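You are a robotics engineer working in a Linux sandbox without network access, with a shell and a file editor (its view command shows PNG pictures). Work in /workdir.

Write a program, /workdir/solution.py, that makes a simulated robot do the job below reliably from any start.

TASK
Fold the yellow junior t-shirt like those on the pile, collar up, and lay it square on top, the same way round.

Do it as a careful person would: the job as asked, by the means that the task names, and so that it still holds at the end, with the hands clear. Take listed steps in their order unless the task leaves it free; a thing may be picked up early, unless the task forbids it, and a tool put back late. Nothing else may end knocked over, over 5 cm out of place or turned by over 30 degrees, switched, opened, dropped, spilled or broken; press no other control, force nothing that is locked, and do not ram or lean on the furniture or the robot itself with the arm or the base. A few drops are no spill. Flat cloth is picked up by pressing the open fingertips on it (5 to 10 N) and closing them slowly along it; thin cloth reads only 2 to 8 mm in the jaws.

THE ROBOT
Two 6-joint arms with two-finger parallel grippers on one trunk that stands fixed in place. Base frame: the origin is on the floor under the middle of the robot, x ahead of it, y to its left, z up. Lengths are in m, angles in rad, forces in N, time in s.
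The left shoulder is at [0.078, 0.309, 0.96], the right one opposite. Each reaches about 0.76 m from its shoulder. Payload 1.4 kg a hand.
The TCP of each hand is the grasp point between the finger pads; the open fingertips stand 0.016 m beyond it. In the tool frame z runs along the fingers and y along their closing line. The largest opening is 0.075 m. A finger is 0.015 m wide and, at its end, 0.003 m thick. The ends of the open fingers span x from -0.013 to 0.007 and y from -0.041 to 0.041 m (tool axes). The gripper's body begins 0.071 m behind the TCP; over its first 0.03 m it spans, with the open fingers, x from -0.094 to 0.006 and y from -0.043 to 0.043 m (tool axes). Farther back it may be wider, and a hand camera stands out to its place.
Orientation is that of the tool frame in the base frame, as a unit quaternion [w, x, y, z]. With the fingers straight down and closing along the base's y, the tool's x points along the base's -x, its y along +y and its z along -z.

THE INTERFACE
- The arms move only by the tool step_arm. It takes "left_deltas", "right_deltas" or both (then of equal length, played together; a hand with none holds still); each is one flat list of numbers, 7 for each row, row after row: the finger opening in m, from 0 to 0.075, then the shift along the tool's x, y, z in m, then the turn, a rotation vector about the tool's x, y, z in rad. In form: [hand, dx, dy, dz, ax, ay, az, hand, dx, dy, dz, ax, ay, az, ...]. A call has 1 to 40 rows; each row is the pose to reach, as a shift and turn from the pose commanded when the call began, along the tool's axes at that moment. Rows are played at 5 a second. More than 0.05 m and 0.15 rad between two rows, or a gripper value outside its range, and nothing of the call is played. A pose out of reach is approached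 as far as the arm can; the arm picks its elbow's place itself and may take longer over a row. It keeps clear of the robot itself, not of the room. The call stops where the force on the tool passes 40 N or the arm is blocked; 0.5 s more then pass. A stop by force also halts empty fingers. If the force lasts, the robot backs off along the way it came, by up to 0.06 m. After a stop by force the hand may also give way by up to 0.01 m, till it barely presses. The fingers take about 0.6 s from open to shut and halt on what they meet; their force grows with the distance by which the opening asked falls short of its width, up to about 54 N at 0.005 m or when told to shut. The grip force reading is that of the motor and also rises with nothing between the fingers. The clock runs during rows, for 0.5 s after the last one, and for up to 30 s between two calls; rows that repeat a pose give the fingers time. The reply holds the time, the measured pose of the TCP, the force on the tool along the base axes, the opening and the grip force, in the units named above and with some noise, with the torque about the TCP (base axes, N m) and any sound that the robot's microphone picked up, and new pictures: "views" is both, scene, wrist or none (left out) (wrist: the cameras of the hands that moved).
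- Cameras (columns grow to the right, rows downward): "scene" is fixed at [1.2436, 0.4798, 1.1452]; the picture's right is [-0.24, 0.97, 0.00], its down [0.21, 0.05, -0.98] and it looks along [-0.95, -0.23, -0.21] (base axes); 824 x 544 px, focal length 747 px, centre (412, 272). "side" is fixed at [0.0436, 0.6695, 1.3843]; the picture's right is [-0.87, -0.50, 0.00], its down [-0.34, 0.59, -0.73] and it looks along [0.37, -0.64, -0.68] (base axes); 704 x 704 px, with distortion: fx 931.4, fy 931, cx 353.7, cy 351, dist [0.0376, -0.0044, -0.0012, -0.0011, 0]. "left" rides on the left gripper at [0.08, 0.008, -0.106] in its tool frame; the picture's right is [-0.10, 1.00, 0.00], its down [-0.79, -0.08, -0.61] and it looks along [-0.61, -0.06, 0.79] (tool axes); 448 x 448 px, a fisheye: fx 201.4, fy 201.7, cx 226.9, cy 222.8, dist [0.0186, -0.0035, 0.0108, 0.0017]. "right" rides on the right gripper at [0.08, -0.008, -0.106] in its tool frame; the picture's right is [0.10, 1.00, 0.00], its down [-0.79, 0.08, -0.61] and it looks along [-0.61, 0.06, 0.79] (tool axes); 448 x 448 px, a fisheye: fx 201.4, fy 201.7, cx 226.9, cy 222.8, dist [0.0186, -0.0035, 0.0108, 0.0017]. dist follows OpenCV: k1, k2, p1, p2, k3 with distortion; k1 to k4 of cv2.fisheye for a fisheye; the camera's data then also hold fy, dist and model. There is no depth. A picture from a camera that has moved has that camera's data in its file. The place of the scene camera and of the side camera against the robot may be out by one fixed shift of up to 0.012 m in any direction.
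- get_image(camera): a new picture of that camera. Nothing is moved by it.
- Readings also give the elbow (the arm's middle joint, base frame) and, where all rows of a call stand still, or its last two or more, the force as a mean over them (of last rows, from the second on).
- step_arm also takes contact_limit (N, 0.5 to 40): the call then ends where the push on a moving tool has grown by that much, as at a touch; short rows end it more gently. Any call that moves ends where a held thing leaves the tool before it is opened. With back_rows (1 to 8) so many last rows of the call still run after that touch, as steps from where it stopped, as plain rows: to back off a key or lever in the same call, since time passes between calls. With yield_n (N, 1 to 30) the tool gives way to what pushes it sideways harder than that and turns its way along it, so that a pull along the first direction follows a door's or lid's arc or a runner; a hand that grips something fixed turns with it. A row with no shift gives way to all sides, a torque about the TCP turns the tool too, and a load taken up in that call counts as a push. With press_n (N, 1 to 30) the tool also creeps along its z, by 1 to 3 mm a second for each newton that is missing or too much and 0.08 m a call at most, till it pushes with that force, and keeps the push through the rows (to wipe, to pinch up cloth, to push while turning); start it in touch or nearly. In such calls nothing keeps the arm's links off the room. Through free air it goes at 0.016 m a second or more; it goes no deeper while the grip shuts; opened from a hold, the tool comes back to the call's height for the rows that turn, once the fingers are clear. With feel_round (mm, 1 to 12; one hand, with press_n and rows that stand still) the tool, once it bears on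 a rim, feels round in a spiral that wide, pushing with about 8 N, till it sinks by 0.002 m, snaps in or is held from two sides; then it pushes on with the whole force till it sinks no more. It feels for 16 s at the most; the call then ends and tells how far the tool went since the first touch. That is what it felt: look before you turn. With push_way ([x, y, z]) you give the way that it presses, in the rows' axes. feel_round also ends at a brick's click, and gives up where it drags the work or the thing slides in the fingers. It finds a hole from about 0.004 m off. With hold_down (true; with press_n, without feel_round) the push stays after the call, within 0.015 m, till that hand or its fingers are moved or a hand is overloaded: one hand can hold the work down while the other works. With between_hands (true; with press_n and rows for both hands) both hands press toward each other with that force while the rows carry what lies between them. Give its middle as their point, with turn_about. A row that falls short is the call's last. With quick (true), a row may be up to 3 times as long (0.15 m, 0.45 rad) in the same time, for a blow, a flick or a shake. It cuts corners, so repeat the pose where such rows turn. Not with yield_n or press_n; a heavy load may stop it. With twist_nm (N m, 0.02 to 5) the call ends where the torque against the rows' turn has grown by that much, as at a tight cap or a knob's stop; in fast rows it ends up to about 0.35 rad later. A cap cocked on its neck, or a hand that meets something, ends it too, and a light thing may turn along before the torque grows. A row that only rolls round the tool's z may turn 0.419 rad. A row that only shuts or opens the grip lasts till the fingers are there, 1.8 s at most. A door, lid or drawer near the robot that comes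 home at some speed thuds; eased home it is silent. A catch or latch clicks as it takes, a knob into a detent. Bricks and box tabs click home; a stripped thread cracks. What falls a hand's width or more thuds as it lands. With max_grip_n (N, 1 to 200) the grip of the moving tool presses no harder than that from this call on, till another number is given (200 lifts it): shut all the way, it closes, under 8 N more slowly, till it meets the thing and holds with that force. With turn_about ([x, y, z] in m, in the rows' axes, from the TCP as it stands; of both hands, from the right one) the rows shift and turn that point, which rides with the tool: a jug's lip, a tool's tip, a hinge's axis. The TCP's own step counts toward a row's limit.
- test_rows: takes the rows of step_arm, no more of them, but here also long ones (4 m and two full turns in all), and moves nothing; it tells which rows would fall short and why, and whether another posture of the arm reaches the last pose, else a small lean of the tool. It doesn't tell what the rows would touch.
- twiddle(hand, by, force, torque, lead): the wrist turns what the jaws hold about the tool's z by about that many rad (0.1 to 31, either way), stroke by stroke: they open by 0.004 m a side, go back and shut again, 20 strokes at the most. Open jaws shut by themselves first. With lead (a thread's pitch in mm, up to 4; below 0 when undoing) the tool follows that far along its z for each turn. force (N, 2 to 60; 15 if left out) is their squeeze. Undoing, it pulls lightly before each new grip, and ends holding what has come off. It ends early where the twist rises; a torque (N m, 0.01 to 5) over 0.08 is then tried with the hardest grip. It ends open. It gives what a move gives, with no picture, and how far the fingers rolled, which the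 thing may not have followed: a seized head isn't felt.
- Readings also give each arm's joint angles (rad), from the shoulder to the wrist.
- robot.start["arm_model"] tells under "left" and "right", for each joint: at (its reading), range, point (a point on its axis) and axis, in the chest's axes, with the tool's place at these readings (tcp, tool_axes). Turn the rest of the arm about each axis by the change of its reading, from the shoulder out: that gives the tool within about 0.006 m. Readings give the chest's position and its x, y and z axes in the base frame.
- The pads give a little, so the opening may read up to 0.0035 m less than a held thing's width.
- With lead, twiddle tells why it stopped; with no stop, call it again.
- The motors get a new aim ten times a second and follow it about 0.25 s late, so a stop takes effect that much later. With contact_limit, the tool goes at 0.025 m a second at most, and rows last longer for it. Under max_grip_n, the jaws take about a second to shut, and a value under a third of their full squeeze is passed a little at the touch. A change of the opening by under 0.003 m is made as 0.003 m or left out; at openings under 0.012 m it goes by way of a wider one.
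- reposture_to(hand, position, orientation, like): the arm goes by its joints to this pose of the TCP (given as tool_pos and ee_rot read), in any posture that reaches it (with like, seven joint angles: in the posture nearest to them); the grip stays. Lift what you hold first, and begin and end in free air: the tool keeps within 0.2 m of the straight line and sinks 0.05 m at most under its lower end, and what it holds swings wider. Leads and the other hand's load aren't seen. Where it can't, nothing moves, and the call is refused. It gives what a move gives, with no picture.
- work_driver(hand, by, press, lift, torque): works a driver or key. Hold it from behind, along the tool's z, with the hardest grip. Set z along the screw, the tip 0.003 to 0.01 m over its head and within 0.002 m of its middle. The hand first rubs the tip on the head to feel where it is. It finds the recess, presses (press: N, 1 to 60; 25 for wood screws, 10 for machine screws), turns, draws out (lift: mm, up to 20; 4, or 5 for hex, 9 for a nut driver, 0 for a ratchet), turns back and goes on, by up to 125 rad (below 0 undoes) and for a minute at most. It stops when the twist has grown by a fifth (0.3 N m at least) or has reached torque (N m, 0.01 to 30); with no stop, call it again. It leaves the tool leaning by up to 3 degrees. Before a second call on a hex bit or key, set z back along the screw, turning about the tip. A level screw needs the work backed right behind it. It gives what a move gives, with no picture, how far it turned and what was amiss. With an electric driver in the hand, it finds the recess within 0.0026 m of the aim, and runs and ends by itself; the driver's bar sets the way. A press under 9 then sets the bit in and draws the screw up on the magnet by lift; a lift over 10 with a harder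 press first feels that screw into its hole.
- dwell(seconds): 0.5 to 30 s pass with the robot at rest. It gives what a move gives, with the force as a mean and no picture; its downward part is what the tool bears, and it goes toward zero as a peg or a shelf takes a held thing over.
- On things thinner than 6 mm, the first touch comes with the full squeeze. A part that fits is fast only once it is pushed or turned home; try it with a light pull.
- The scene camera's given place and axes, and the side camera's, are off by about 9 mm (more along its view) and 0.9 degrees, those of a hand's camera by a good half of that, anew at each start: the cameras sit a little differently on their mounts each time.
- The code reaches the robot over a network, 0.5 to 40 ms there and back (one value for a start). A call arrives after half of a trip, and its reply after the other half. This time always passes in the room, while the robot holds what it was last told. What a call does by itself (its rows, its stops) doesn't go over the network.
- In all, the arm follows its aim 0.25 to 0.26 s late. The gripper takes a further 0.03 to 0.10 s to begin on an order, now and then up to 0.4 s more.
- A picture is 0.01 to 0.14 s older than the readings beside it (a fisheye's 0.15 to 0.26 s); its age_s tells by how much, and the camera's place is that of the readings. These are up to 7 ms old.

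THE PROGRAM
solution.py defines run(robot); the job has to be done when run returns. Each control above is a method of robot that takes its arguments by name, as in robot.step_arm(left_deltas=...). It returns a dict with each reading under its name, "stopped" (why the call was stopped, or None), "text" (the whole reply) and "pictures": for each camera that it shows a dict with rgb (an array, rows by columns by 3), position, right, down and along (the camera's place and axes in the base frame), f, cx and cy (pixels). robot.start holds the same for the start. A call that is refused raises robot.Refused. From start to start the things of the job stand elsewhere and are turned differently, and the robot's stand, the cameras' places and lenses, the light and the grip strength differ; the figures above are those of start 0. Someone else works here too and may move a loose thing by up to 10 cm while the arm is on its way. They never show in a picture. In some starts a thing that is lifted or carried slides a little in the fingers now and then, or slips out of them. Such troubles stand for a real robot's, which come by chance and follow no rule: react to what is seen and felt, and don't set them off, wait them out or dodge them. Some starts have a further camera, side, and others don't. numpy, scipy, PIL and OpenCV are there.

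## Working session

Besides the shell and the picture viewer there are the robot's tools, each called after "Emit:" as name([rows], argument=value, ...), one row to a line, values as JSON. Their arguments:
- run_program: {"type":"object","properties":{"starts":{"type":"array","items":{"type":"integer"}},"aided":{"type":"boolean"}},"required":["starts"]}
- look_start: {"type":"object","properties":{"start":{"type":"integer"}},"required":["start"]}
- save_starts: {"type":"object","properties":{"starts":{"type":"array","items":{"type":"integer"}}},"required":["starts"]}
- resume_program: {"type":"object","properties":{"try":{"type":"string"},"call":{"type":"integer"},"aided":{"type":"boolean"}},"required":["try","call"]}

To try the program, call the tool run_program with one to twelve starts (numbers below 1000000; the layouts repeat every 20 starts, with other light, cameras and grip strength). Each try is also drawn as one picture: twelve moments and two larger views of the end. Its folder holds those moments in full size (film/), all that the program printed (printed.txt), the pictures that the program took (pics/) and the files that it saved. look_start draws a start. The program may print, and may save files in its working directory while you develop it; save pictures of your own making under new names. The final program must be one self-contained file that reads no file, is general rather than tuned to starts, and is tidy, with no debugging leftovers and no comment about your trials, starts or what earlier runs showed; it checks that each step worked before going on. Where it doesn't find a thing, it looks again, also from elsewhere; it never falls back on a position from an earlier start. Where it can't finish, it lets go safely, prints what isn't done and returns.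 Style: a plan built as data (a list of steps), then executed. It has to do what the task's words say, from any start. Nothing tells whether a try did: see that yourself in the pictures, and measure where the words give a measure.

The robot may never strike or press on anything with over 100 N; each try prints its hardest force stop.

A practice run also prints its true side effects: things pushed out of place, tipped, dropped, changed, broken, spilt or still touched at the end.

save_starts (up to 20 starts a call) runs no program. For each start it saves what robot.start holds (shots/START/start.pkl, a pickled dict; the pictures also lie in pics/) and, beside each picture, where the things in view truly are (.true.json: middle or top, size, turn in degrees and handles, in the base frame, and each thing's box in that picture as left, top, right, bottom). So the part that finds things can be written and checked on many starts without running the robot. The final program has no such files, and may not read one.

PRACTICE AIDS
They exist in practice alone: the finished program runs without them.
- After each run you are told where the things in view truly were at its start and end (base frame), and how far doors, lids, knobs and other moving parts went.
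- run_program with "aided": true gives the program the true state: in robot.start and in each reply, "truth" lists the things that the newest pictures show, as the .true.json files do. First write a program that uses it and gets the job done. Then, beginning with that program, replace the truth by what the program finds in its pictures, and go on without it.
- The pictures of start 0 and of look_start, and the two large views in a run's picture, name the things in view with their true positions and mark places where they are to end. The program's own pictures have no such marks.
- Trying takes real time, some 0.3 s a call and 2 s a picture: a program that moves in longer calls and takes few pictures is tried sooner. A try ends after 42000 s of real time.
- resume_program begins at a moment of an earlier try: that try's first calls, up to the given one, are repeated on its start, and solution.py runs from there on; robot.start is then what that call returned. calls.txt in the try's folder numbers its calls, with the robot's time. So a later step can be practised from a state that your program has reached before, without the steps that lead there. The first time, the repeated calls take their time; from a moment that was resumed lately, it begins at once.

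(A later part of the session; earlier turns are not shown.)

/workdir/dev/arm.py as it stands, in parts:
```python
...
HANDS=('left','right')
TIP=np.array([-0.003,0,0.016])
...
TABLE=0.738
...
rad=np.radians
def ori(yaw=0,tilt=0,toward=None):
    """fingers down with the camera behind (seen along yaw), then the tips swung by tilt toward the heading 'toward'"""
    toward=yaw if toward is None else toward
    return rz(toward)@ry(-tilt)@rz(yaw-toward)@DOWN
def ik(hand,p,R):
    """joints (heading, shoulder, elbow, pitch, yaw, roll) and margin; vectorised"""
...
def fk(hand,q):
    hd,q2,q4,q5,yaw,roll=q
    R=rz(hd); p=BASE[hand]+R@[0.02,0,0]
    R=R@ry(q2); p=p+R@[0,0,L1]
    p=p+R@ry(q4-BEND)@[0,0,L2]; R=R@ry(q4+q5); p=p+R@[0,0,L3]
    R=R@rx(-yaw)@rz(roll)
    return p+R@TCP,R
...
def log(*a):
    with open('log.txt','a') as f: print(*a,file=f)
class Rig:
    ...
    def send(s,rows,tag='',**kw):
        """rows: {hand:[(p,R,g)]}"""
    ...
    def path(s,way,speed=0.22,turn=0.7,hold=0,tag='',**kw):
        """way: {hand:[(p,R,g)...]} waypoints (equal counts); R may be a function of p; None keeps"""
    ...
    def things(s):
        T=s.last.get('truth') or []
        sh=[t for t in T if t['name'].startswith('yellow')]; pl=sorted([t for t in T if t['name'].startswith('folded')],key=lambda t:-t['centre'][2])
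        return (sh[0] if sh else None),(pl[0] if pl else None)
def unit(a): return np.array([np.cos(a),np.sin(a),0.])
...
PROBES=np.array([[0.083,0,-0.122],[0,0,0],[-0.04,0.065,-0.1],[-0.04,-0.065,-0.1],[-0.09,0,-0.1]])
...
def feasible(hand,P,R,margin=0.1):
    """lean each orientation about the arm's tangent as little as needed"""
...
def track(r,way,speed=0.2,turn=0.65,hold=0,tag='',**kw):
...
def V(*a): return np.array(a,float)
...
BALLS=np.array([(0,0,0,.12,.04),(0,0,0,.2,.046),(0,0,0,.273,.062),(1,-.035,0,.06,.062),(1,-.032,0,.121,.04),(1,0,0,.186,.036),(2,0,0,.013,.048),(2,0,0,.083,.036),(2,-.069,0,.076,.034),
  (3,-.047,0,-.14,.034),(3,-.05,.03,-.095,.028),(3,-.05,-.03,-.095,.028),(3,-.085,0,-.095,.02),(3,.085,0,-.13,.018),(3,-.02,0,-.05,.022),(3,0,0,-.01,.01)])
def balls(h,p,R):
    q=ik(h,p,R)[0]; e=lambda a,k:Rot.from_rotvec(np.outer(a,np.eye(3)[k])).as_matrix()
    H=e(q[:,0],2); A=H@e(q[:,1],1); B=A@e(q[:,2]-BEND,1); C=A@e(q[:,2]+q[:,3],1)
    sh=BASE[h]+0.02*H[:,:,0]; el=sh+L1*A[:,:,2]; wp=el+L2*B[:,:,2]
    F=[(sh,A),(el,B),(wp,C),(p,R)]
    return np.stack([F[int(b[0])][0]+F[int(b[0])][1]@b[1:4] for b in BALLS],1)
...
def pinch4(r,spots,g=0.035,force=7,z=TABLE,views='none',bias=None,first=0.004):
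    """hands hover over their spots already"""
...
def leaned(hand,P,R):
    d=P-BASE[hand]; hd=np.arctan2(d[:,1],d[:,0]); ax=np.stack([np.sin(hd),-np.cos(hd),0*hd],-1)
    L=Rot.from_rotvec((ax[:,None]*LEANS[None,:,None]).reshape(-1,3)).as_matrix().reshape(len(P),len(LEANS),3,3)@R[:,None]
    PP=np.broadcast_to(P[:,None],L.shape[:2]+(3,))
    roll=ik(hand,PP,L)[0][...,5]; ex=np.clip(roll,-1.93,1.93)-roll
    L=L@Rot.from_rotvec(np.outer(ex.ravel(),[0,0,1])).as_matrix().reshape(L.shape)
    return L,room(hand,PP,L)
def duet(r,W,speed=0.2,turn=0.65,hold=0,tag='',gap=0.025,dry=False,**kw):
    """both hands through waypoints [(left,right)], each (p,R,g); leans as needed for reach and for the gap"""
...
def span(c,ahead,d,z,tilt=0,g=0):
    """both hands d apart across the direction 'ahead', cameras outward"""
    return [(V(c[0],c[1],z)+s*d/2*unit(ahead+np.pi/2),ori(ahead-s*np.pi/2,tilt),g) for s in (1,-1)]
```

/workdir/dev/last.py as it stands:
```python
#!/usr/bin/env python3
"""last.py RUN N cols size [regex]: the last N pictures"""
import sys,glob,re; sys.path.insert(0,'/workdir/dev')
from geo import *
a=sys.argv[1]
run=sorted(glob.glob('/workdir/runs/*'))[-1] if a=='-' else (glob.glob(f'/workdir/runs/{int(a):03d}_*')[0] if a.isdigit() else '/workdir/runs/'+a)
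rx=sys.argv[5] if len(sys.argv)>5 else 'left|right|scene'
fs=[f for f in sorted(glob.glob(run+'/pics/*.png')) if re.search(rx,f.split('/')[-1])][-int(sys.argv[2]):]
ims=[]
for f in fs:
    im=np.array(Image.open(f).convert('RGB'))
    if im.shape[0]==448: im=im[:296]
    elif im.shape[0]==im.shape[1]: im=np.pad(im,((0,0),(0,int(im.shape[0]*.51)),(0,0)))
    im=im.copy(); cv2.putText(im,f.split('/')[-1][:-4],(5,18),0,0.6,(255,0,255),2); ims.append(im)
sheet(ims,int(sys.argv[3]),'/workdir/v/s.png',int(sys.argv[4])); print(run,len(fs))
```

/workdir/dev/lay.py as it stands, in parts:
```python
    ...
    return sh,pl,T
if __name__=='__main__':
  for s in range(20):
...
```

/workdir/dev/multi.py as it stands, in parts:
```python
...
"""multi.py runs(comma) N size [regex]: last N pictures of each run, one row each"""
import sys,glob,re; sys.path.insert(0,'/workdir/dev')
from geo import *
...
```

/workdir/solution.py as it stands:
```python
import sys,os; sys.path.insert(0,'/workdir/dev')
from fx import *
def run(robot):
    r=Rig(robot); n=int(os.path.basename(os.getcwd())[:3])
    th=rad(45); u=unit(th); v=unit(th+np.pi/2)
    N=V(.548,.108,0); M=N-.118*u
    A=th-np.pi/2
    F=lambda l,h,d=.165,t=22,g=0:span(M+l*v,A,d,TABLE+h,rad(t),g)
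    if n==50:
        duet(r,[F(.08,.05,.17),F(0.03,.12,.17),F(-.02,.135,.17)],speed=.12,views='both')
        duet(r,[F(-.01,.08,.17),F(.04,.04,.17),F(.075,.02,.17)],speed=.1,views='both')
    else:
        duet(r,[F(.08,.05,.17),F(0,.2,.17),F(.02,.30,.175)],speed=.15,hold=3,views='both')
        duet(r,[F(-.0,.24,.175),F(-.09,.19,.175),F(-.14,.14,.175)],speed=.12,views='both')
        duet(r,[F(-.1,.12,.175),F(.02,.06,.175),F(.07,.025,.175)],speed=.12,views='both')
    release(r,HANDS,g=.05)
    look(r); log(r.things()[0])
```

View /workdir/v/s.png

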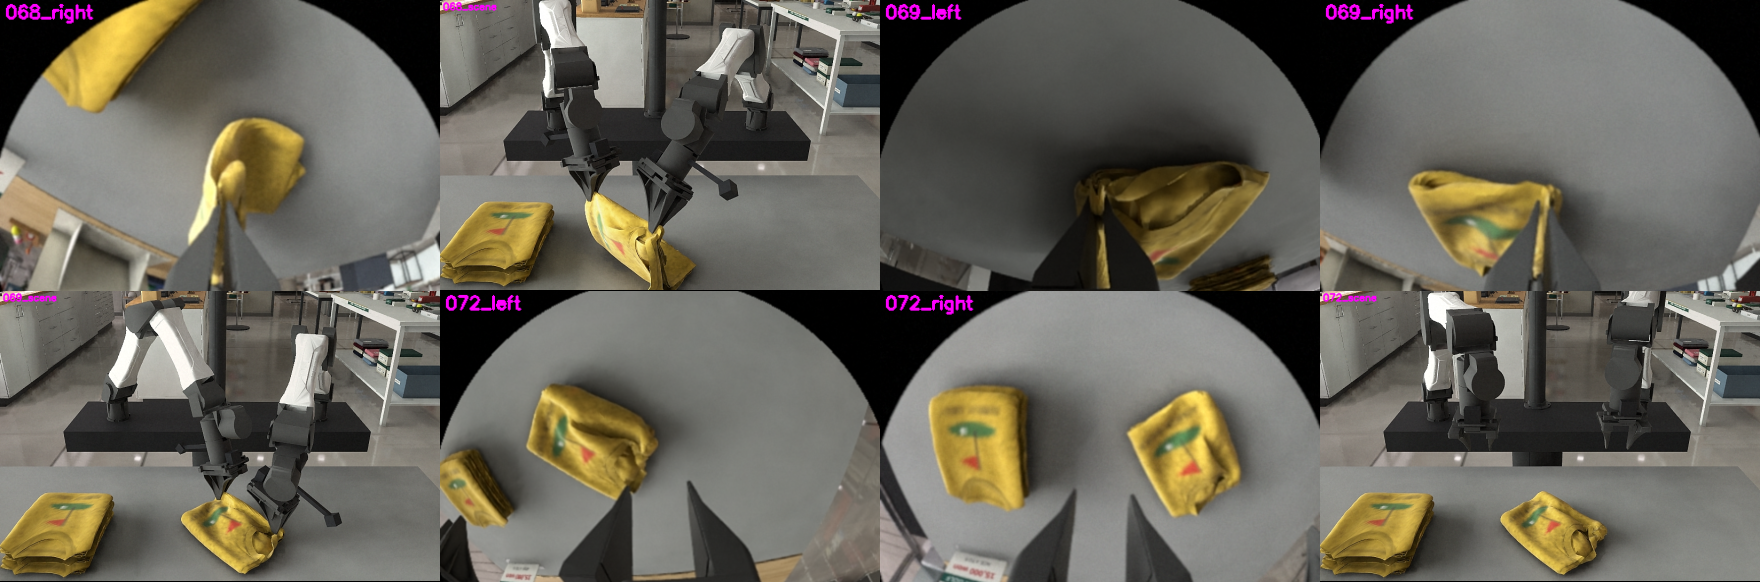

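View /workdir/runs/051_start16/film.png

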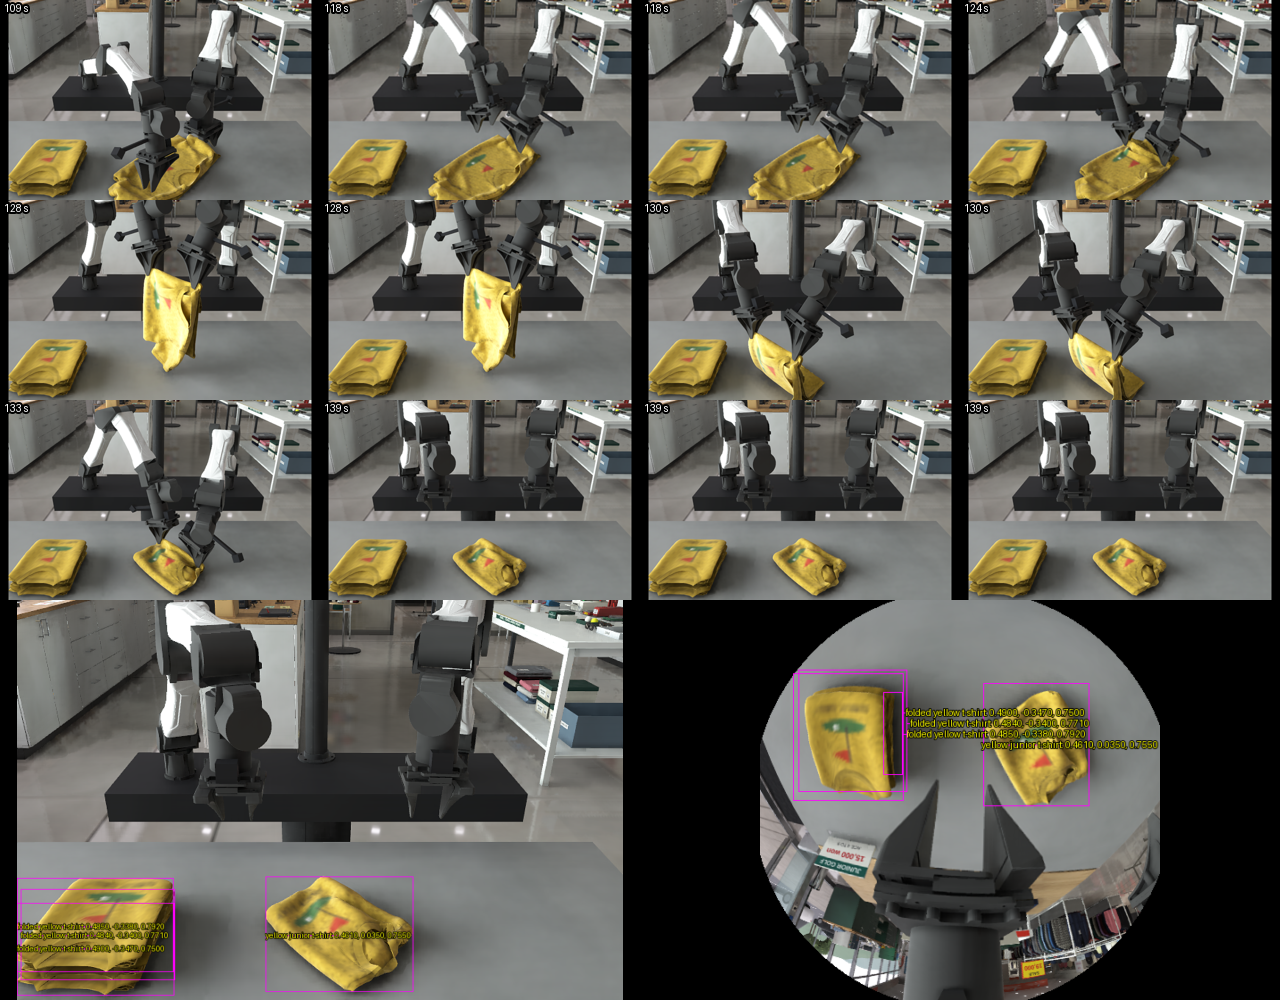

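```bash
cd /workdir; cat > dev/zone.py <<'E'
import sys; sys.path.insert(0,'/workdir/dev')
from arm import *
def pair_cost(w,floor=TABLE,gap=.025):
    """least leans for a two-hand pose: returns worst deviation (deg), shortfall"""
    LM=[leaned(h,p[None],R[None]) for h,(p,R,g) in zip(HANDS,w)]
    C=[];B=[]
    for h,(p,R,g),(L,m) in zip(HANDS,w,LM):
        L=L[0]; m=m[0]; dev=Rot.from_matrix(R.T@L).magnitude()
        low=(p+np.einsum('nij,kj->nki',L,PROBES[[0,2,3,4]]-TIP))[...,2].min(1)-floor-.015
        c=dev+30*np.maximum(0,.1-m)+100*np.maximum(0,-low); k=np.argsort(c)[:18]
        C.append(c[k]); B.append(balls(h,np.tile(p,(18,1)),L[k]))
    G=(np.linalg.norm(B[0][:,None,:,None]-B[1][None,:,None],axis=-1)-BALLS[:,4,None]-BALLS[None,:,4]).min((2,3))
    return np.degrees((np.maximum(C[0][:,None],C[1][None])+100*np.maximum(0,gap-G)).min())
def tilted(w,axis,phi): 
    T=Rot.from_rotvec(axis*phi).as_matrix(); return [(p,T@R,g) for p,R,g in w]
def half(M,th):
    u=unit(th); S=lambda a,h:span(M+a*u,th,.27,TABLE+h)
    return [pair_cost(S(a,h)) for a,h in ((.155,.41),(-.16,.2),(.075,.017))]
def sidep(M,th):
    v=unit(th+np.pi/2); return pair_cost(span(M+.095*v,th-np.pi/2,.165,TABLE,rad(22)))
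def lay(B,th,phi):
    u=unit(th); v=unit(th+np.pi/2); F=lambda l,h:span(B+l*v,th-np.pi/2,.17,.802+h,rad(22))
    return [pair_cost(F(.02,.29)),pair_cost(F(-.13,.15)),pair_cost(tilted(F(.07,.025),-u,phi))]
if __name__=='__main__':
    w=tilted(span(V(0,0,0),0,.2,0),-unit(np.pi/2),rad(30)); print(w[0][1][:,2])
    for x in (.42,.47,.52):
        print('A x',x,'(drag start, near, end | side pinch)')
        for y in (0,.05,.1,.15,.2):
            print(' y %.2f'%y,' '.join('%d:[%3d %3d %3d|%3d]'%(t,*np.minimum(999,half(V(x,y,0),rad(t))),min(999,sidep(V(x,y,0),rad(t)))) for t in (0,10,20,30,45,60)))
    for x in (.38,.43,.48,.53):
        print('B x',x,'(hang, far, end)')
        for y in (-.1,-.15,-.2,-.25,-.3):
            print(' y %.2f'%y,' '.join('%d:[%3d %3d %3d]'%(t,*np.minimum(999,lay(V(x,y,0),rad(t),rad(50)))) for t in (20,30,45,60,75,90)))
E
python3 dev/zone.py
```

```text
[ 5.00000000e-01 -3.06161700e-17 -8.66025404e-01]
A x 0.42 (drag start, near, end | side pinch)
 y 0.00 0:[ 48  53   0| 47] 10:[ 51  38   0| 38] 20:[ 57 128   0| 29] 30:[ 57 174   6| 19] 45:[ 63 467   9|  3] 60:[ 63 569  16|  0]
 y 0.05 0:[ 51  36   0| 52] 10:[ 57  11   3| 43] 20:[ 59  72   6| 34] 30:[ 62  88  12| 25] 45:[ 69 431  15| 10] 60:[ 72 481  21|  0]
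 y 0.10 0:[ 57   4   3| 57] 10:[ 59  12   9| 49] 20:[ 66  29  12| 41] 30:[ 69  51  17| 32] 45:[ 75 375  24| 17] 60:[ 81 415  27|  1]
 y 0.15 0:[ 59  12  12| 63] 10:[ 66   8  14| 55] 20:[ 71  15  20| 65] 30:[ 75  18  24| 39] 45:[ 84 226  30| 25] 60:[134 391  36| 10]
 y 0.20 0:[ 66  71  18| 68] 10:[ 72   9  24| 88] 20:[ 78  13  27|135] 30:[ 87  15  33| 87] 45:[222 102  39| 32] 60:[601 343  48| 18]
A x 0.47 (drag start, near, end | side pinch)
 y 0.00 0:[ 57   0   3| 50] 10:[ 59   0   6| 40] 20:[ 62   0  11| 31] 30:[ 66   0  14| 21] 45:[ 72   6  21|  6] 60:[ 75  37  25|  0]
 y 0.05 0:[ 59   0   9| 54] 10:[ 62   0  12| 45] 20:[ 69   0  14| 36] 30:[ 72   0  21| 27] 45:[ 77   0  26| 12] 60:[ 84  17  30|  0]
 y 0.10 0:[ 62   0  12| 59] 10:[ 69   0  17| 50] 20:[ 74   0  21| 42] 30:[ 78   0  26| 33] 45:[ 90   0  33| 18] 60:[209  13  39|  2]
 y 0.15 0:[ 69   3  18| 64] 10:[ 75   0  24| 56] 20:[ 81   0  29| 47] 30:[ 90   0  32| 39] 45:[307   3  41| 25] 60:[628  11  48| 10]
 y 0.20 0:[ 75   6  26| 70] 10:[ 81   6  29| 61] 20:[ 90   6  35| 53] 30:[246   6  42| 45] 45:[722   6  53| 32] 60:[999  12 200| 17]
A x 0.52 (drag start, near, end | side pinch)
 y 0.00 0:[ 65   0  11| 56] 10:[ 69   0  18| 45] 20:[ 74   0  20| 34] 30:[ 77   0  26| 23] 45:[ 84   8  29|  7] 60:[ 93  26  37|  0]
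 y 0.05 0:[ 69   0  17| 59] 10:[ 72   0  21| 49] 20:[ 77   0  27| 38] 30:[ 84   0  30| 28] 45:[139   3  35| 13] 60:[371  21  45|  0]
 y 0.10 0:[ 72   0  24| 63] 10:[ 77   0  27| 53] 20:[ 86   0  33| 43] 30:[100   3  35| 33] 45:[476   6  45| 19] 60:[742  18  54|  3]
 y 0.15 0:[ 77   6  29| 68] 10:[ 87   3  33| 58] 20:[102   3  39| 48] 30:[420   6  45| 39] 45:[845   9  57| 25] 60:[999  17 298| 10]
 y 0.20 0:[ 84   9  35| 72] 10:[ 99   9  42| 63] 20:[418   9  48| 53] 30:[786   9  57| 44] 45:[999  14 331| 31] 60:[999  21 711| 16]
B x 0.38 (hang, far, end)
 y -0.10 20:[223  49 485] 30:[100  45 333] 45:[ 29  39  93] 60:[ 24  33 230] 75:[ 17  23  39] 90:[ 14  12 119]
 y -0.15 20:[218  56 278] 30:[100  53 167] 45:[ 35  48 101] 60:[ 26  39  45] 75:[ 21  29  35] 90:[ 21  18  91]
 y -0.20 20:[213  69  47] 30:[100  62  45] 45:[ 39  53  61] 60:[ 33  45  39] 75:[ 26  36  32] 90:[ 24  23  46]
 y -0.25 20:[210  97  42] 30:[136  78  77] 45:[ 45  65  39] 60:[ 39  53  35] 75:[ 33  41  33] 90:[ 27  30  63]
 y -0.30 20:[226 669  69] 30:[160 512  40] 45:[ 53 188  39] 60:[ 45  66  32] 75:[ 39  51  33] 90:[ 36  39 119]
B x 0.43 (hang, far, end)
 y -0.10 20:[ 48  57  19] 30:[ 43  53  17] 45:[ 36  48  12] 60:[ 29  41   0] 75:[ 24  33   0] 90:[ 18  21   3]
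 y -0.15 20:[ 51  67  14] 30:[ 47  62  14] 45:[ 42  57   9] 60:[ 33  47   0] 75:[ 27  36   5] 90:[ 21  27   5]
 y -0.20 20:[ 57  83   9] 30:[ 53  77  14] 45:[ 48  66   9] 60:[ 39  53   3] 75:[ 33  45  12] 90:[ 26  33   5]
 y -0.25 20:[ 64 501   9] 30:[ 59 376  14] 45:[ 53  95   8] 60:[ 45  65  12] 75:[ 39  51  12] 90:[ 33  39   0]
 y -0.30 20:[ 74 999   8] 30:[ 69 914  12] 45:[ 59 614   8] 60:[ 51 214  12] 75:[ 45  62   8] 90:[ 39  48  10]
B x 0.48 (hang, far, end)
 y -0.10 20:[ 54  66  20] 30:[ 51  65  11] 45:[ 45  59   0] 60:[ 36  51   0] 75:[ 29  42   0] 90:[ 24  29   0]
 y -0.15 20:[ 59  81  16] 30:[ 55  77   6] 45:[ 48  68   0] 60:[ 42  57   0] 75:[ 35  48   0] 90:[ 29  36   0]
 y -0.20 20:[ 66 415  12] 30:[ 62 323   2] 45:[ 53  90   0] 60:[ 45  68   0] 75:[ 39  53   0] 90:[ 33  42   0]
 y -0.25 20:[ 72 931   8] 30:[ 69 825   0] 45:[ 59 566   0] 60:[ 51 204   0] 75:[ 45  66   0] 90:[ 39  48   0]
 y -0.30 20:[ 82 999   7] 30:[ 78 999   0] 45:[ 69 999   0] 60:[ 59 684   3] 75:[ 51 217   0] 90:[ 48  59   3]
B x 0.53 (hang, far, end)
 y -0.10 20:[ 62  83  21] 30:[ 57  79  13] 45:[ 50  72   0] 60:[ 45  63   0] 75:[ 39  51   0] 90:[ 30  42   0]
 y -0.15 20:[ 68 407  17] 30:[ 63 355   8] 45:[ 56 167   0] 60:[ 48  72   0] 75:[ 42  59   0] 90:[ 36  45   0]
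 y -0.20 20:[ 74 885  14] 30:[ 71 814   4] 45:[ 62 600   0] 60:[ 53 277   0] 75:[ 48  69   0] 90:[ 42  54   0]
 y -0.25 20:[ 84 999  11] 30:[ 78 999   1] 45:[ 68 999   0] 60:[ 59 713   0] 75:[ 51 276   0] 90:[ 47  63   0]
 y -0.30 20:[158 999  19] 30:[ 92 999   5] 45:[ 78 999   0] 60:[ 68 999   0] 75:[ 59 721   0] 90:[ 53 200   0]
```

```bash
cd /workdir; cat dev/cal.py dev/cal2.py; cat runs/009_start16/solution.py; cat runs/030_start16/solution.py; cat runs/030_start16/log.txt | head -60
```

```text
import sys,pickle,time; sys.path.insert(0,'/workdir/dev')
from geo import *; from arm import *
from scipy.optimize import least_squares
np.set_printoptions(precision=2,suppress=True,linewidth=200)
def rays(cam,uv):
    x=(uv[:,0]-cam['cx'])/cam['f']; y=(uv[:,1]-cam['cy'])/cam.get('fy',cam['f'])
    td=np.hypot(x,y)+1e-12; th=td.copy(); k=cam['dist']
    for i in range(8): t2=th*th; th=td/(1+t2*(k[0]+t2*(k[1]+t2*(k[2]+t2*k[3]))))
    return np.stack([np.sin(th)*x/td,np.sin(th)*y/td,np.cos(th)],-1)
def camR(c):
    M=np.array([c['right'],c['down'],c['along']]).T; u,_,v=np.linalg.svd(M); return u@v
sift=cv2.SIFT_create(nfeatures=700,contrastThreshold=0.02)
def feats(c):
    g=cv2.cvtColor(c['rgb'],cv2.COLOR_RGB2GRAY); g=cv2.createCLAHE(2,(4,4)).apply(g)
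    m=np.zeros_like(g); cv2.circle(m,(int(c['cx']),int(c['cy'])),228,255,-1)
    cv2.fillPoly(m,[np.array([[215,185],[245,185],[275,250],[345,305],[345,350],[310,360],[320,448],[130,448],[140,360],[105,350],[105,305],[175,250]])],0)
    k,d=sift.detectAndCompute(g,m)
    d=np.sqrt(d/d.sum(1,keepdims=True))
    return rays(c,np.array([p.pt for p in k])-0.25),d
def matches(V):
    out=[]
    for i in range(len(V)):
        for j in range(i):
            a,b=V[i],V[j]; A=a['r']@a['R'].T; B=b['r']@b['R'].T
            S=a['d']@b['d'].T
            k=S.argmax(1); idx=np.arange(len(k)); s1=S[idx,k]; mutual=S.argmax(0)[k]==idx
            S[idx,k]=0; s2=S.max(1)
            ok=mutual&((1-s1)<0.55*(1-s2))
            t=b['p']-a['p']; t/=np.linalg.norm(t)
            n=np.cross(t,A); e=abs((n*B[k]).sum(1))
            ok&=e<0.16
            if ok.sum()>=6: out+=[(i,j,u,k[u]) for u in np.where(ok)[0]]
    return np.array(out)
def epi(P,R,M,ra,rb):
    A=np.einsum('nij,nj->ni',R[M[:,0]],ra); B=np.einsum('nij,nj->ni',R[M[:,1]],rb)
    t=P[M[:,1]]-P[M[:,0]]; na=np.cross(t,A); nb=np.cross(t,B)
    return (na*B).sum(1)/np.sqrt((na*na).sum(1)+(nb*nb).sum(1)+1e-9)
def loadV(run):
    D=pickle.load(open(f'/workdir/runs/{run}/cal.pkl','rb'))[4:]
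    V=[]
    for h,c,o in D:
        r,d=feats(c); Rt=quat_R(o[h+'_ee_rot']); pt=np.array(o[h+'_tool_pos'])+Rt@TIP
        V.append(dict(h=h,c=c,o=o,r=r,d=d,R=camR(c),p=np.array(c['position']),Rt=Rt,pt=pt,q=ik(h,pt,Rt)[0]))
    return V
if __name__=='__main__':
  for run in sys.argv[1:]:
    t=time.time(); V=loadV(run); print('feat',time.time()-t); M=matches(V); print(len(M),time.time()-t)
    rng=np.random.default_rng(0); M=M[rng.permutation(len(M))[:15000]]
    ra=np.array([V[i]['r'][u] for i,j,u,v in M]); rb=np.array([V[j]['r'][v] for i,j,u,v in M])
    P0=np.array([v['p'] for v in V]); R0=np.array([v['R'] for v in V]); n=len(V)
    def poses(x):
        x=x.reshape(n,6); return P0+x[:,3:],Rot.from_rotvec(x[:,:3]).as_matrix()@R0
    x=np.zeros(6*n); sig=np.tile([.05]*3+[.012]*3,n)
    for sc in (0.06,0.03,0.015,0.008,0.004,0.003,0.003,0.002,0.002,0.002):
        e=epi(*poses(x),M,ra,rb); w=1/(1+(e/sc)**2)**2/0.004**2
        J=np.zeros((len(M),6*n),'f4')
        P,R=poses(x); idx=np.arange(len(M))
        for side in (0,1):
          for k in range(6):
            d=np.zeros((n,6)); d[:,k]=1e-5; P2,R2=poses(x+d.ravel())
            M2=M.copy(); M2[:,side]+=n
            J[idx,M[:,side]*6+k]=(epi(np.r_[P,P2],np.r_[R,R2],M2,ra,rb)-e)/1e-5
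        H=(J.T*w)@J+np.diag(1/sig**2); x=x-np.linalg.solve(H,(J.T*w)@e+x/sig**2)
    e=epi(*poses(x),M,ra,rb); print('inl',(abs(e)<0.004).mean(),np.median(abs(e))*201)
    X=x.reshape(n,6); cov=np.sqrt(np.diag(np.linalg.inv(H))).reshape(n,6)
    pickle.dump((V,M,X,cov),open(f'/workdir/dev/ba_{run}.pkl','wb'))
    if run==sys.argv[1]:
      for v,xx in list(zip(V,X))[::3]: print(v['h'],v['q'],'rot tool',np.degrees(v['Rt'].T@xx[:3]),'dp',xx[3:]*1000)
from cal import *
def Rz(a): return Rot.from_rotvec(np.outer(a,[0,0,1])).as_matrix()
def Ry(a): return Rot.from_rotvec(np.outer(a,[0,1,0])).as_matrix()
def Rx(a): return Rot.from_rotvec(np.outer(a,[1,0,0])).as_matrix()
def fkv(base,q,dl=np.zeros(3)):
    R=Rz(q[:,0]); p=base+R@[0.02,0,0]; pts=[base+0*p,p]; ax=[R[:,:,2],R[:,:,1]]
    R=R@Ry(q[:,1]); p=p+R@[0,0,L1+dl[0]]; pts.append(p); ax.append(R[:,:,1])
    p=p+R@Ry(q[:,2]-BEND)@[0,0,L2+dl[1]]; pts.append(p); ax.append(R[:,:,1]); R=R@Ry(q[:,2]+q[:,3]); p=p+R@[0,0,L3+dl[2]]
    pts+= [p,p]; ax.append(-R[:,:,0]); R=R@Rx(-q[:,4])@Rz(q[:,5]); ax.append(R[:,:,2])
    return p+R@TCP,R,np.stack(pts,1),np.stack(ax,1)
names=dict(dq=(6,.04),mr=(3,.008),mt=(3,.004),flex=(6,.02),back=(6,.005),br=(2,.01),bt=(3,.004),dl=(3,.003),sc=(6,.01))
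def fit(run,use,verbose=True):
    V,M,X,cov=pickle.load(open(f'ba_{run}.pkl','rb'))
    ra=np.array([V[i]['r'][u] for i,j,u,v in M]); rb=np.array([V[j]['r'][v] for i,j,u,v in M])
    P0=np.array([v['p'] for v in V]); R0=np.array([v['R'] for v in V])
    e=epi(P0+X[:,3:],Rot.from_rotvec(X[:,:3]).as_matrix()@R0,M,ra,rb); ok=abs(e)<0.005; M,ra,rb=M[ok],ra[ok],rb[ok]; free=np.sqrt(np.mean(e[ok]**2))
    H={}
    for h in HANDS:
        I=[i for i,v in enumerate(V) if v['h']==h]; q=np.array([V[i]['q'] for i in I]); p,R,pts,ax=fkv(BASE[h],q)
        cp=np.einsum('nji,nj->ni',R,P0[I]-p); cR=R.transpose(0,2,1)@R0[I]
        com=[(pts[:,1]+pts[:,2])/2,(pts[:,2]+pts[:,3])/2,pts[:,4],pts[:,4]+R@[0.005,0,0.05]]; ms=[1.4,1.0,.8,.7]; first=[1,2,3,5]
        tau=np.zeros((len(I),6))
        for c,m,f in zip(com,ms,first):
            for j in range(f+1): tau[:,j]+=(np.cross(c-pts[:,j],[0,0,-9.8*m])*ax[:,j]).sum(1)
        F=np.array([V[i]['o'][h+'_force'] for i in I]); T=np.array([V[i]['o'][h+'_torque'] for i in I])
        fr=((np.cross((p-R@TIP)[:,None]-pts,F[:,None])+T[:,None])*ax).sum(2)
        H[h]=(I,q,cp,cR,tau/[1,8,5,1,.5,.5],np.tanh(fr/np.abs(fr).mean(0)))
    sig=np.concatenate([[names[u][1]]*names[u][0] for u in use]*2)
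    def split(x):
        out={}; k=0
        for h in HANDS:
            d={u:np.zeros(n) for u,(n,s) in names.items()}
            for u in use: d[u]=x[k:k+names[u][0]]; k+=names[u][0]
            out[h]=d
        return out
    def poses(x,tips=False):
        P=P0.copy(); R=R0.copy(); D=split(x); T=P0.copy()
        for h in HANDS:
            I,q,cp,cR,tau,fr=H[h]; d=D[h]
            p,Rt,_,_=fkv(np.zeros(3),q+d['dq']+d['flex']*tau+d['back']*fr+d['sc']*(q-q.mean(0)),d['dl']); B=Rot.from_rotvec([*d['br'],0]).as_matrix()
            p=p@B.T+BASE[h]+d['bt']; Rt=B@Rt; T[I]=p
            P[I]=p+np.einsum('nij,nj->ni',Rt,cp+d['mt']); R[I]=Rt@Rot.from_rotvec(d['mr']).as_matrix()@cR
        return T if tips else (P,R)
    r=least_squares(lambda x:np.r_[epi(*poses(x),M,ra,rb)/0.004,x/sig],np.zeros(len(sig)),x_scale=sig,method='lm')
    e=epi(*poses(r.x),M,ra,rb); print(run,use,'rms px %.3f free %.3f'%(np.sqrt(np.mean(e**2))*201,free*201))
    if verbose:
        for h,d in split(r.x).items(): print('  ',h,{u:(np.degrees(d[u]) if u not in('mt','bt','dl') else d[u]*1000).round(2).tolist() for u in use})
        T=poses(r.x,True)-np.array([v['pt'] for v in V])
        for h in HANDS: print('   tip err mm',h,T[H[h][0]].mean(0)*1000,T[H[h][0]].std(0)*1000)
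if __name__=='__main__':
  for run in ('009_start16','009_start3','009_start9'):
    fit(run,['dq','mr','mt'],False)
    fit(run,['dq','mr','mt','flex'],False)
    fit(run,['dq','mr','mt','flex','back'],True)
    fit(run,['dq','mr','mt','flex','back','br','bt','dl','sc'],False)
import sys,pickle; sys.path.insert(0,'/workdir/dev')
from arm import *
def run(robot):
    r=Rig(robot); rng=np.random.default_rng(1); D=[]
    for c,p in robot.start['pictures'].items(): D.append((c,p,{k:v for k,v in robot.start.items() if k not in('pictures','text')}))
    for h,o_,sg in (('right','left',-1),('left','right',1)):
        r.jump(o_,[.25,-sg*.55,.95],ori(-sg*0.9,0.1))
        n=0
        while n<26:
            hd=-sg*rng.uniform(-0.3,1.0); rr=rng.uniform(.27,.62); z=rng.uniform(.9,1.05)
            p=BASE[h]*[1,1,0]+rr*unit(hd)+[0,0,z]
            R=lean(h,p,hd+rng.uniform(-1.6,1.6),rad(rng.choice([0,0,0,15,30])),0.1)
            if ik(h,p,R)[1]<0.08 or p[0]<.3: continue
            try: r.jump(h,p,R)
            except robot.Refused as e: log(e); continue
            o=r.send({h:[(p,R,0.0)]},views='wrist'); n+=1
            D.append((h,o['pictures'][h],{k:v for k,v in o.items() if k not in('pictures','text')}))
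    pickle.dump(D,open('cal.pkl','wb'))
import sys; sys.path.insert(0,'/workdir/dev')
from arm import *
def piles(r): log([ (t['centre'],t['yaw'],t['tilt']) for t in r.last['truth'] if t['name'].startswith('folded')])
def run(robot):
    r=Rig(robot)
    R=ori(rad(-94))
    r.jump('right',V(.48,-.48,.9),R)
    r.path({'right':[(V(.48,-.48,.78),R,0.075)]},hold=1)
    r.path({'right':[(V(.48,-.48,.745),R,0.075)]},speed=0.06,views='both'); piles(r)
    r.path({'right':[(V(.485,-.42,.745),R,0.075)]},speed=0.05,views='both'); piles(r)
    r.path({'right':[(V(.49,-.35,.745),R,0.075)]},speed=0.05,views='both'); piles(r)
    r.path({'right':[(V(.485,-.39,.75),R,0.075),(V(.485,-.39,.9),R,0.075)]},views='both'); piles(r)
restored 0.00033166247903550764 /workdir/runs/029_start16/state.pkl
jump right dt 1.4 real 1 [ 0. -3.  5.] None
[1]  t=160.7 real=1 rows=4 stop=None
     right [ 0.484 -0.483  0.789] err [ 4. -3.  9.] rot 0.8 F [0.7, -0.7, 1.0] open 0.075 0.1
      T own [[0.429, 0.071, 0.742], [0.418, -0.107, 0.742], [0.436, -0.089, 0.748], [0.464, 0.095, 0.743]] neck [0.529, -0.017, 0.751] open 0.41 top 0.787
[2]  t=161.8 real=2 rows=3 stop=None
     right [ 0.484 -0.483  0.753] err [ 4. -3.  8.] rot 0.7 F [2.4, -0.8, 1.5] open 0.075 0.2
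[([0.49, -0.347, 0.75], -95.0, 0), ([0.484, -0.34, 0.771], -92.0, 0), ([0.485, -0.338, 0.792], -94.0, 0)]
[3]  t=163.8 real=4 rows=7 stop=None
     right [ 0.486 -0.439  0.744] err [  1. -19.  -1.] rot 2.8 F [3.4, -5.3, 1.6] open 0.0748 0.0
[([0.49, -0.338, 0.75], -94.0, 0), ([0.484, -0.331, 0.771], -92.0, 0), ([0.485, -0.329, 0.792], -93.0, 0)]
[4]  t=165.9 real=6 rows=8 stop=None
     right [ 0.493 -0.366  0.745] err [  3. -16.  -0.] rot 2.8 F [3.5, -2.4, 0.6] open 0.075 0.0
[([0.494, -0.266, 0.75], -94.0, 0), ([0.488, -0.261, 0.771], -92.0, 0), ([0.489, -0.259, 0.792], -93.0, 0)]
[5]  t=167.5 real=3 rows=5 stop=None
     right [ 0.483 -0.391  0.888] err [ -2.  -1. -12.] rot 1.5 F [-1.3, 0.2, -2.0] open 0.075 0.0
[([0.49, -0.254, 0.792], -93.0, 0), ([0.488, -0.256, 0.771], -92.0, 0), ([0.494, -0.261, 0.75], -93.0, 0)]
```

```bash
cd /workdir; cat > solution.py <<'E'
import sys,os; sys.path.insert(0,'/workdir/dev')
from fx import *
def pile(r):
    t=r.things()[1]; log('   PILE',t['centre'],t['yaw']+90); return V(*t['centre'][:2],0),rad(t['yaw']+90)
def stroke(r,face,o,dn,dt,dth,g=.075,n=4):
    c,th=pile(r); a=th+face*np.pi/2; h=(.121,.103)[face%2]
    P=lambda k,back=0,z=.75:((c+k*(dn*unit(a+k*dth/2)+dt*unit(a+k*dth/2+np.pi/2))-(h+back)*unit(a+k*dth)+o*unit(a+k*dth+np.pi/2)+[0,0,z]),ori(((a+2*np.pi)%(2*np.pi)-np.pi)+k*dth,rad(10),a+k*dth),g)
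    track(r,{'right':[P(0,.03,.88)]}); track(r,{'right':[P(0,.03,.78),P(0,.02)]},speed=.1,views='both')
    for i in range(n):
        track(r,{'right':[P((i+j/3)/n,-.012) for j in range(1,4)]},speed=.06,views='both'); pile(r)
    track(r,{'right':[P(1,.02),P(1,.03,.88)]},views='both'); pile(r)
def run(robot):
    r=Rig(robot); n=int(os.path.basename(os.getcwd())[:3])
    if n==52: stroke(r,1,-.065,.09,-.03,rad(70))
    else: stroke(r,1,-.065,.11,0,rad(50))
E
```

```text
(no output)
```

Emit:
resume_program(try="045_start16", call=41, aided=true)

```text
start 16: the program ran to its end; ended at 127 s after 7 calls; force stops 0; side effects: junior pile was pushed out of place; picture: runs/052_start16/film.png
truly, at the start (base frame, m): yellow junior t-shirt middle [0.409, -0.032, 0.77], its own corners (two of the hem, then the upper outer ends) [[0.375, -0.045, 0.742], [0.421, -0.053, 0.742], [0.47, -0.1, 0.741], [0.378, 0.058, 0.741]], the middle of its top edge [0.466, 0.0, 0.741], 21% lying open; folded yellow t-shirt middle [0.485, -0.338, 0.792], turned -94.0 degrees; folded yellow t-shirt middle [0.484, -0.34, 0.771], turned -92.0 degrees; folded yellow t-shirt middle [0.49, -0.347, 0.75], turned -95.0 degrees
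truly, at the end (base frame, m): yellow junior t-shirt middle [0.466, 0.031, 0.748], its own corners (two of the hem, then the upper outer ends) [[0.404, 0.215, 0.744], [0.636, 0.019, 0.747], [0.6, -0.102, 0.747], [0.345, 0.131, 0.747]], the middle of its top edge [0.548, 0.108, 0.768], 50% lying open; folded yellow t-shirt middle [0.458, -0.228, 0.792], turned -39.0 degrees; folded yellow t-shirt middle [0.454, -0.232, 0.771], turned -38.0 degrees; folded yellow t-shirt middle [0.461, -0.23, 0.75], turned -40.0 degrees; junior price sign middle [0.85, -0.47, 0.805], turned -90.0 degrees
```

```bash
cd /workdir; grep -v "T own" runs/052_start16/log.txt; rm -f v/s.png; python3 dev/last.py 052 8 4 440 'right|scene'
```

```text
restored 0.0003808243488648047 /workdir/runs/045_start16/state.pkl
   PILE [0.485, -0.338, 0.792] -4.0
[1]  t=116.7 real=2 rows=13 stop=None
     right [ 0.54  -0.476  0.885] err [-0. -1.  5.] rot 0.9 F [-6.4, 2.7, -0.4] open 0.075 0.0
[2]  t=118.6 real=2 rows=7 stop=None
     right [ 0.541 -0.467  0.755] err [ 0. -2.  5.] rot 0.7 F [-9.4, 4.4, 0.3] open 0.075 0.1
[3]  t=120.6 real=4 rows=7 stop=None
     right [ 0.568 -0.402  0.747] err [ -7. -14.  -3.] rot 2.0 F [0.6, -2.5, 2.3] open 0.075 0.2
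   PILE [0.487, -0.306, 0.792] 10.0
[4]  t=122.1 real=4 rows=5 stop=None
     right [ 0.592 -0.34   0.753] err [ 1. -5.  3.] rot 1.0 F [-6.7, 1.3, -0.7] open 0.075 0.0
   PILE [0.485, -0.273, 0.792] 26.0
[5]  t=123.7 real=8 rows=5 stop=None
     right [ 0.595 -0.284  0.753] err [ 3. -6.  3.] rot 1.6 F [-4.0, 0.1, 0.6] open 0.075 0.1
   PILE [0.475, -0.249, 0.792] 39.0
[6]  t=125.2 real=14 rows=5 stop=None
     right [ 0.582 -0.231  0.749] err [ 8. -8. -1.] rot 1.8 F [9.8, -1.5, -0.4] open 0.075 0.0
   PILE [0.458, -0.228, 0.792] 51.0
[7]  t=126.8 real=3 rows=5 stop=None
     right [ 0.611 -0.237  0.872] err [-2.  3. -8.] rot 0.9 F [1.3, 0.2, -1.3] open 0.075 0.0
   PILE [0.458, -0.228, 0.792] 51.0
/workdir/runs/052_start16 8
```

View /workdir/v/s.png

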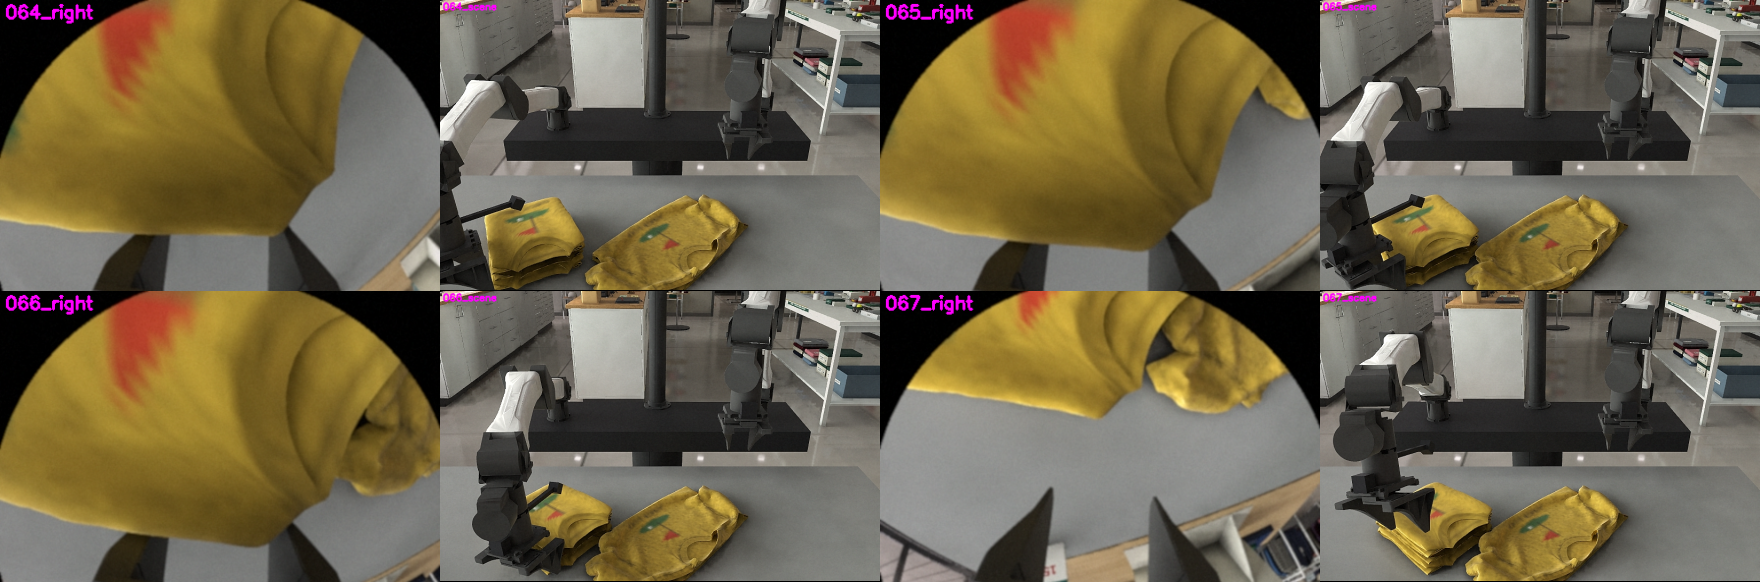

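```bash
cd /workdir
cat > solution.py <<'E'
import sys,os; sys.path.insert(0,'/workdir/dev')
from fx import *
def pile(r):
    t=r.things()[1]; log('   PILE',t['centre'],t['yaw']+90); return V(*t['centre'][:2],0),rad(t['yaw']+90)
def stroke(r,face,o,dn,dt,dth,g=.075,n=1):
    c,th=pile(r); a=th+face*np.pi/2; h=(.121,.103)[face%2]
    P=lambda k,back=0,z=.75:((c+k*(dn*unit(a+k*dth/2)+dt*unit(a+k*dth/2+np.pi/2))-(h+back)*unit(a+k*dth)+o*unit(a+k*dth+np.pi/2)+[0,0,z]),ori(((a+2*np.pi)%(2*np.pi)-np.pi)+k*dth,rad(10),a+k*dth),g)
    track(r,{'right':[P(0,.03,.88)]}); track(r,{'right':[P(0,.03,.78),P(0,.02)]},speed=.1)
    track(r,{'right':[P(j/8,-.012) for j in range(1,9)]},speed=.06)
    track(r,{'right':[P(1,.02),P(1,.03,.88)]},views='both'); pile(r)
def run(robot):
    r=Rig(robot); n=int(os.path.basename(os.getcwd())[:3])
    stroke(r,3,-.06,.035,0,rad(15))
    stroke(r,1,-.06,.125,-.025,rad(62))
    th=rad(45); u=unit(th); v=unit(th+np.pi/2)
    N=V(.548,.108,0); M=N-.118*u
    w=span(M+.098*v,th-np.pi/2,.165,.83,rad(22),.07)
    clip=lambda w:[(w[0][0],ori(rad(-122),rad(22),rad(-135)),w[0][2]),w[1]]
    duet(r,[[(V(.5,.25,.9),ori(rad(-90)),.07),(V(.38,-.05,.9),ori(rad(30)),.07)],clip(w)])
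    w=clip(span(M+.098*v,th-np.pi/2,.165,TABLE,rad(22),.07))
    pinch4(r,{h:x[:2] for h,x in zip(HANDS,w)},g=.07,force=8,first=.012,views='both')
E
cat runs/048_start16/solution.py
```

```text
import sys,os; sys.path.insert(0,'/workdir/dev')
from fx import *
def run(robot):
    r=Rig(robot); n=int(os.path.basename(os.getcwd())[:3])
    g,f={47:(.045,20),48:(.07,8),49:(.07,20)}[n]
    th=rad(45); u=unit(th); v=unit(th+np.pi/2)
    N=V(.548,.108,0); M=N-.118*u
    A=th-np.pi/2
    F=lambda l,h,d=.165,t=22,g=0:span(M+l*v,A,d,TABLE+h,rad(t),g)
    w=F(.09,0); w[0]=(w[0][0],ori(rad(-122),rad(22)),0)
    duet(r,[[(p+[0,0,.08],R,g) for p,R,_ in w]])
    pinch4(r,{'left':w[0][:2],'right':w[1][:2]},g=g,force=f,views='wrist')
    duet(r,[F(.08,.05,.17),F(.04,.12,.175)],speed=.15,views='both')
```

Emit:
resume_program(try="045_start16", call=41, aided=true)

```text
start 16: the program crashed; ended at 124 s after 5 calls; force stops 0; side effects: none; picture: runs/053_start16/film.png
truly, at the start (base frame, m): yellow junior t-shirt middle [0.409, -0.032, 0.77], its own corners (two of the hem, then the upper outer ends) [[0.375, -0.045, 0.742], [0.421, -0.053, 0.742], [0.47, -0.1, 0.741], [0.378, 0.058, 0.741]], the middle of its top edge [0.466, 0.0, 0.741], 21% lying open; folded yellow t-shirt middle [0.485, -0.338, 0.792], turned -94.0 degrees; folded yellow t-shirt middle [0.484, -0.34, 0.771], turned -92.0 degrees; folded yellow t-shirt middle [0.49, -0.347, 0.75], turned -95.0 degrees
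truly, at the end (base frame, m): yellow junior t-shirt middle [0.466, 0.031, 0.748], its own corners (two of the hem, then the upper outer ends) [[0.404, 0.215, 0.744], [0.637, 0.019, 0.747], [0.6, -0.102, 0.747], [0.345, 0.131, 0.747]], the middle of its top edge [0.548, 0.108, 0.768], 51% lying open; folded yellow t-shirt middle [0.487, -0.374, 0.792], turned -82.0 degrees; folded yellow t-shirt middle [0.487, -0.369, 0.771], turned -81.0 degrees; folded yellow t-shirt middle [0.494, -0.374, 0.75], turned -84.0 degrees; junior price sign middle [0.85, -0.47, 0.805], turned -90.0 degrees
Traceback (most recent call last):
  File "solution.py", line 14, in run
    stroke(r,1,-.06,.125,-.025,rad(62))
    ~~~~~~^^^^^^^^^^^^^^^^^^^^^^^^^^^^^
  File "solution.py", line 8, in stroke
    track(r,{'right':[P(0,.03,.88)]}); track(r,{'right':[P(0,.03,.78),P(0,.02)]},speed=.1)
    ~~~~~^^^^^^^^^^^^^^^^^^^^^^^^^^^^
  File "/workdir/dev/arm.py", line 211, in track
    if 'out of reach' in o['text']: raise RuntimeError('fell short')
                                    ^^^^^^^^^^^^^^^^^^^^^^^^^^^^^^^^
RuntimeError: fell short
```

```bash
cd /workdir; cat >> dev/arm.py <<'E'
def glide(r,T,speed=.22,views='none',tag='glide',hold=0):
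    """joint-space move"""
    rows={}; Q={}; n=1
    for h,(p,R,g) in T.items():
        R=feasible(h,np.array([p],float),R[None])[0][0]
        a,b=ik(h,*r.cmd[h])[0],ik(h,np.array(p,float),R)[0]; Q[h]=(a,b,g)
        F=[fk(h,a+(b-a)*k/20) for k in range(21)]
        n=max(n,20*max(max(np.linalg.norm(x[0]-y[0])/(speed/5),Rot.from_matrix(x[1].T@y[1]).magnitude()/.135) for x,y in zip(F,F[1:])))
    n=int(np.ceil(n))
    for h,(a,b,g) in Q.items(): rows[h]=[(*fk(h,a+(b-a)*min(1,k/n)),g) for k in range(1,n+1+hold)]
    for a in range(0,n+hold,40):
        o=r.send({h:x[a:a+40] for h,x in rows.items()},tag,views=views if a+40>=n+hold else 'none')
        if 'out of reach' in o['text']: raise RuntimeError('fell short')
E
sed -i "s/track(r,{'right':\[P(0,.03,.88)\]}); /glide(r,{'right':P(0,.03,.88)}); /" solution.py
python3 - <<'E'
s=open('/workdir/solution.py').read()
s=s.replace("duet(r,[[(V(.5,.25,.9),ori(rad(-90)),.07),(V(.38,-.05,.9),ori(rad(30)),.07)],clip(w)])","glide(r,dict(zip(HANDS,clip(w))))")
open('/workdir/solution.py','w').write(s)
E
grep -n glide solution.py
```

```text
8:    glide(r,{'right':P(0,.03,.88)}); track(r,{'right':[P(0,.03,.78),P(0,.02)]},speed=.1)
19:    glide(r,dict(zip(HANDS,clip(w))))
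```

Emit:
resume_program(try="045_start16", call=41, aided=true)

```text
start 16: the program ran to its end; ended at 147 s after 13 calls; force stops 0; side effects: junior pile was pushed out of place; junior tee is still touched; picture: runs/054_start16/film.png
truly, at the start (base frame, m): yellow junior t-shirt middle [0.409, -0.032, 0.77], its own corners (two of the hem, then the upper outer ends) [[0.375, -0.045, 0.742], [0.421, -0.053, 0.742], [0.47, -0.1, 0.741], [0.378, 0.058, 0.741]], the middle of its top edge [0.466, 0.0, 0.741], 21% lying open; folded yellow t-shirt middle [0.485, -0.338, 0.792], turned -94.0 degrees; folded yellow t-shirt middle [0.484, -0.34, 0.771], turned -92.0 degrees; folded yellow t-shirt middle [0.49, -0.347, 0.75], turned -95.0 degrees
truly, at the end (base frame, m): yellow junior t-shirt middle [0.454, 0.041, 0.749], its own corners (two of the hem, then the upper outer ends) [[0.429, 0.202, 0.742], [0.613, 0.034, 0.746], [0.595, -0.1, 0.749], [0.36, 0.124, 0.748]], the middle of its top edge [0.512, 0.125, 0.765], 44% lying open; folded yellow t-shirt middle [0.414, -0.255, 0.792], turned -24.0 degrees; folded yellow t-shirt middle [0.416, -0.255, 0.75], turned -26.0 degrees; folded yellow t-shirt middle [0.412, -0.258, 0.771], turned -23.0 degrees
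```

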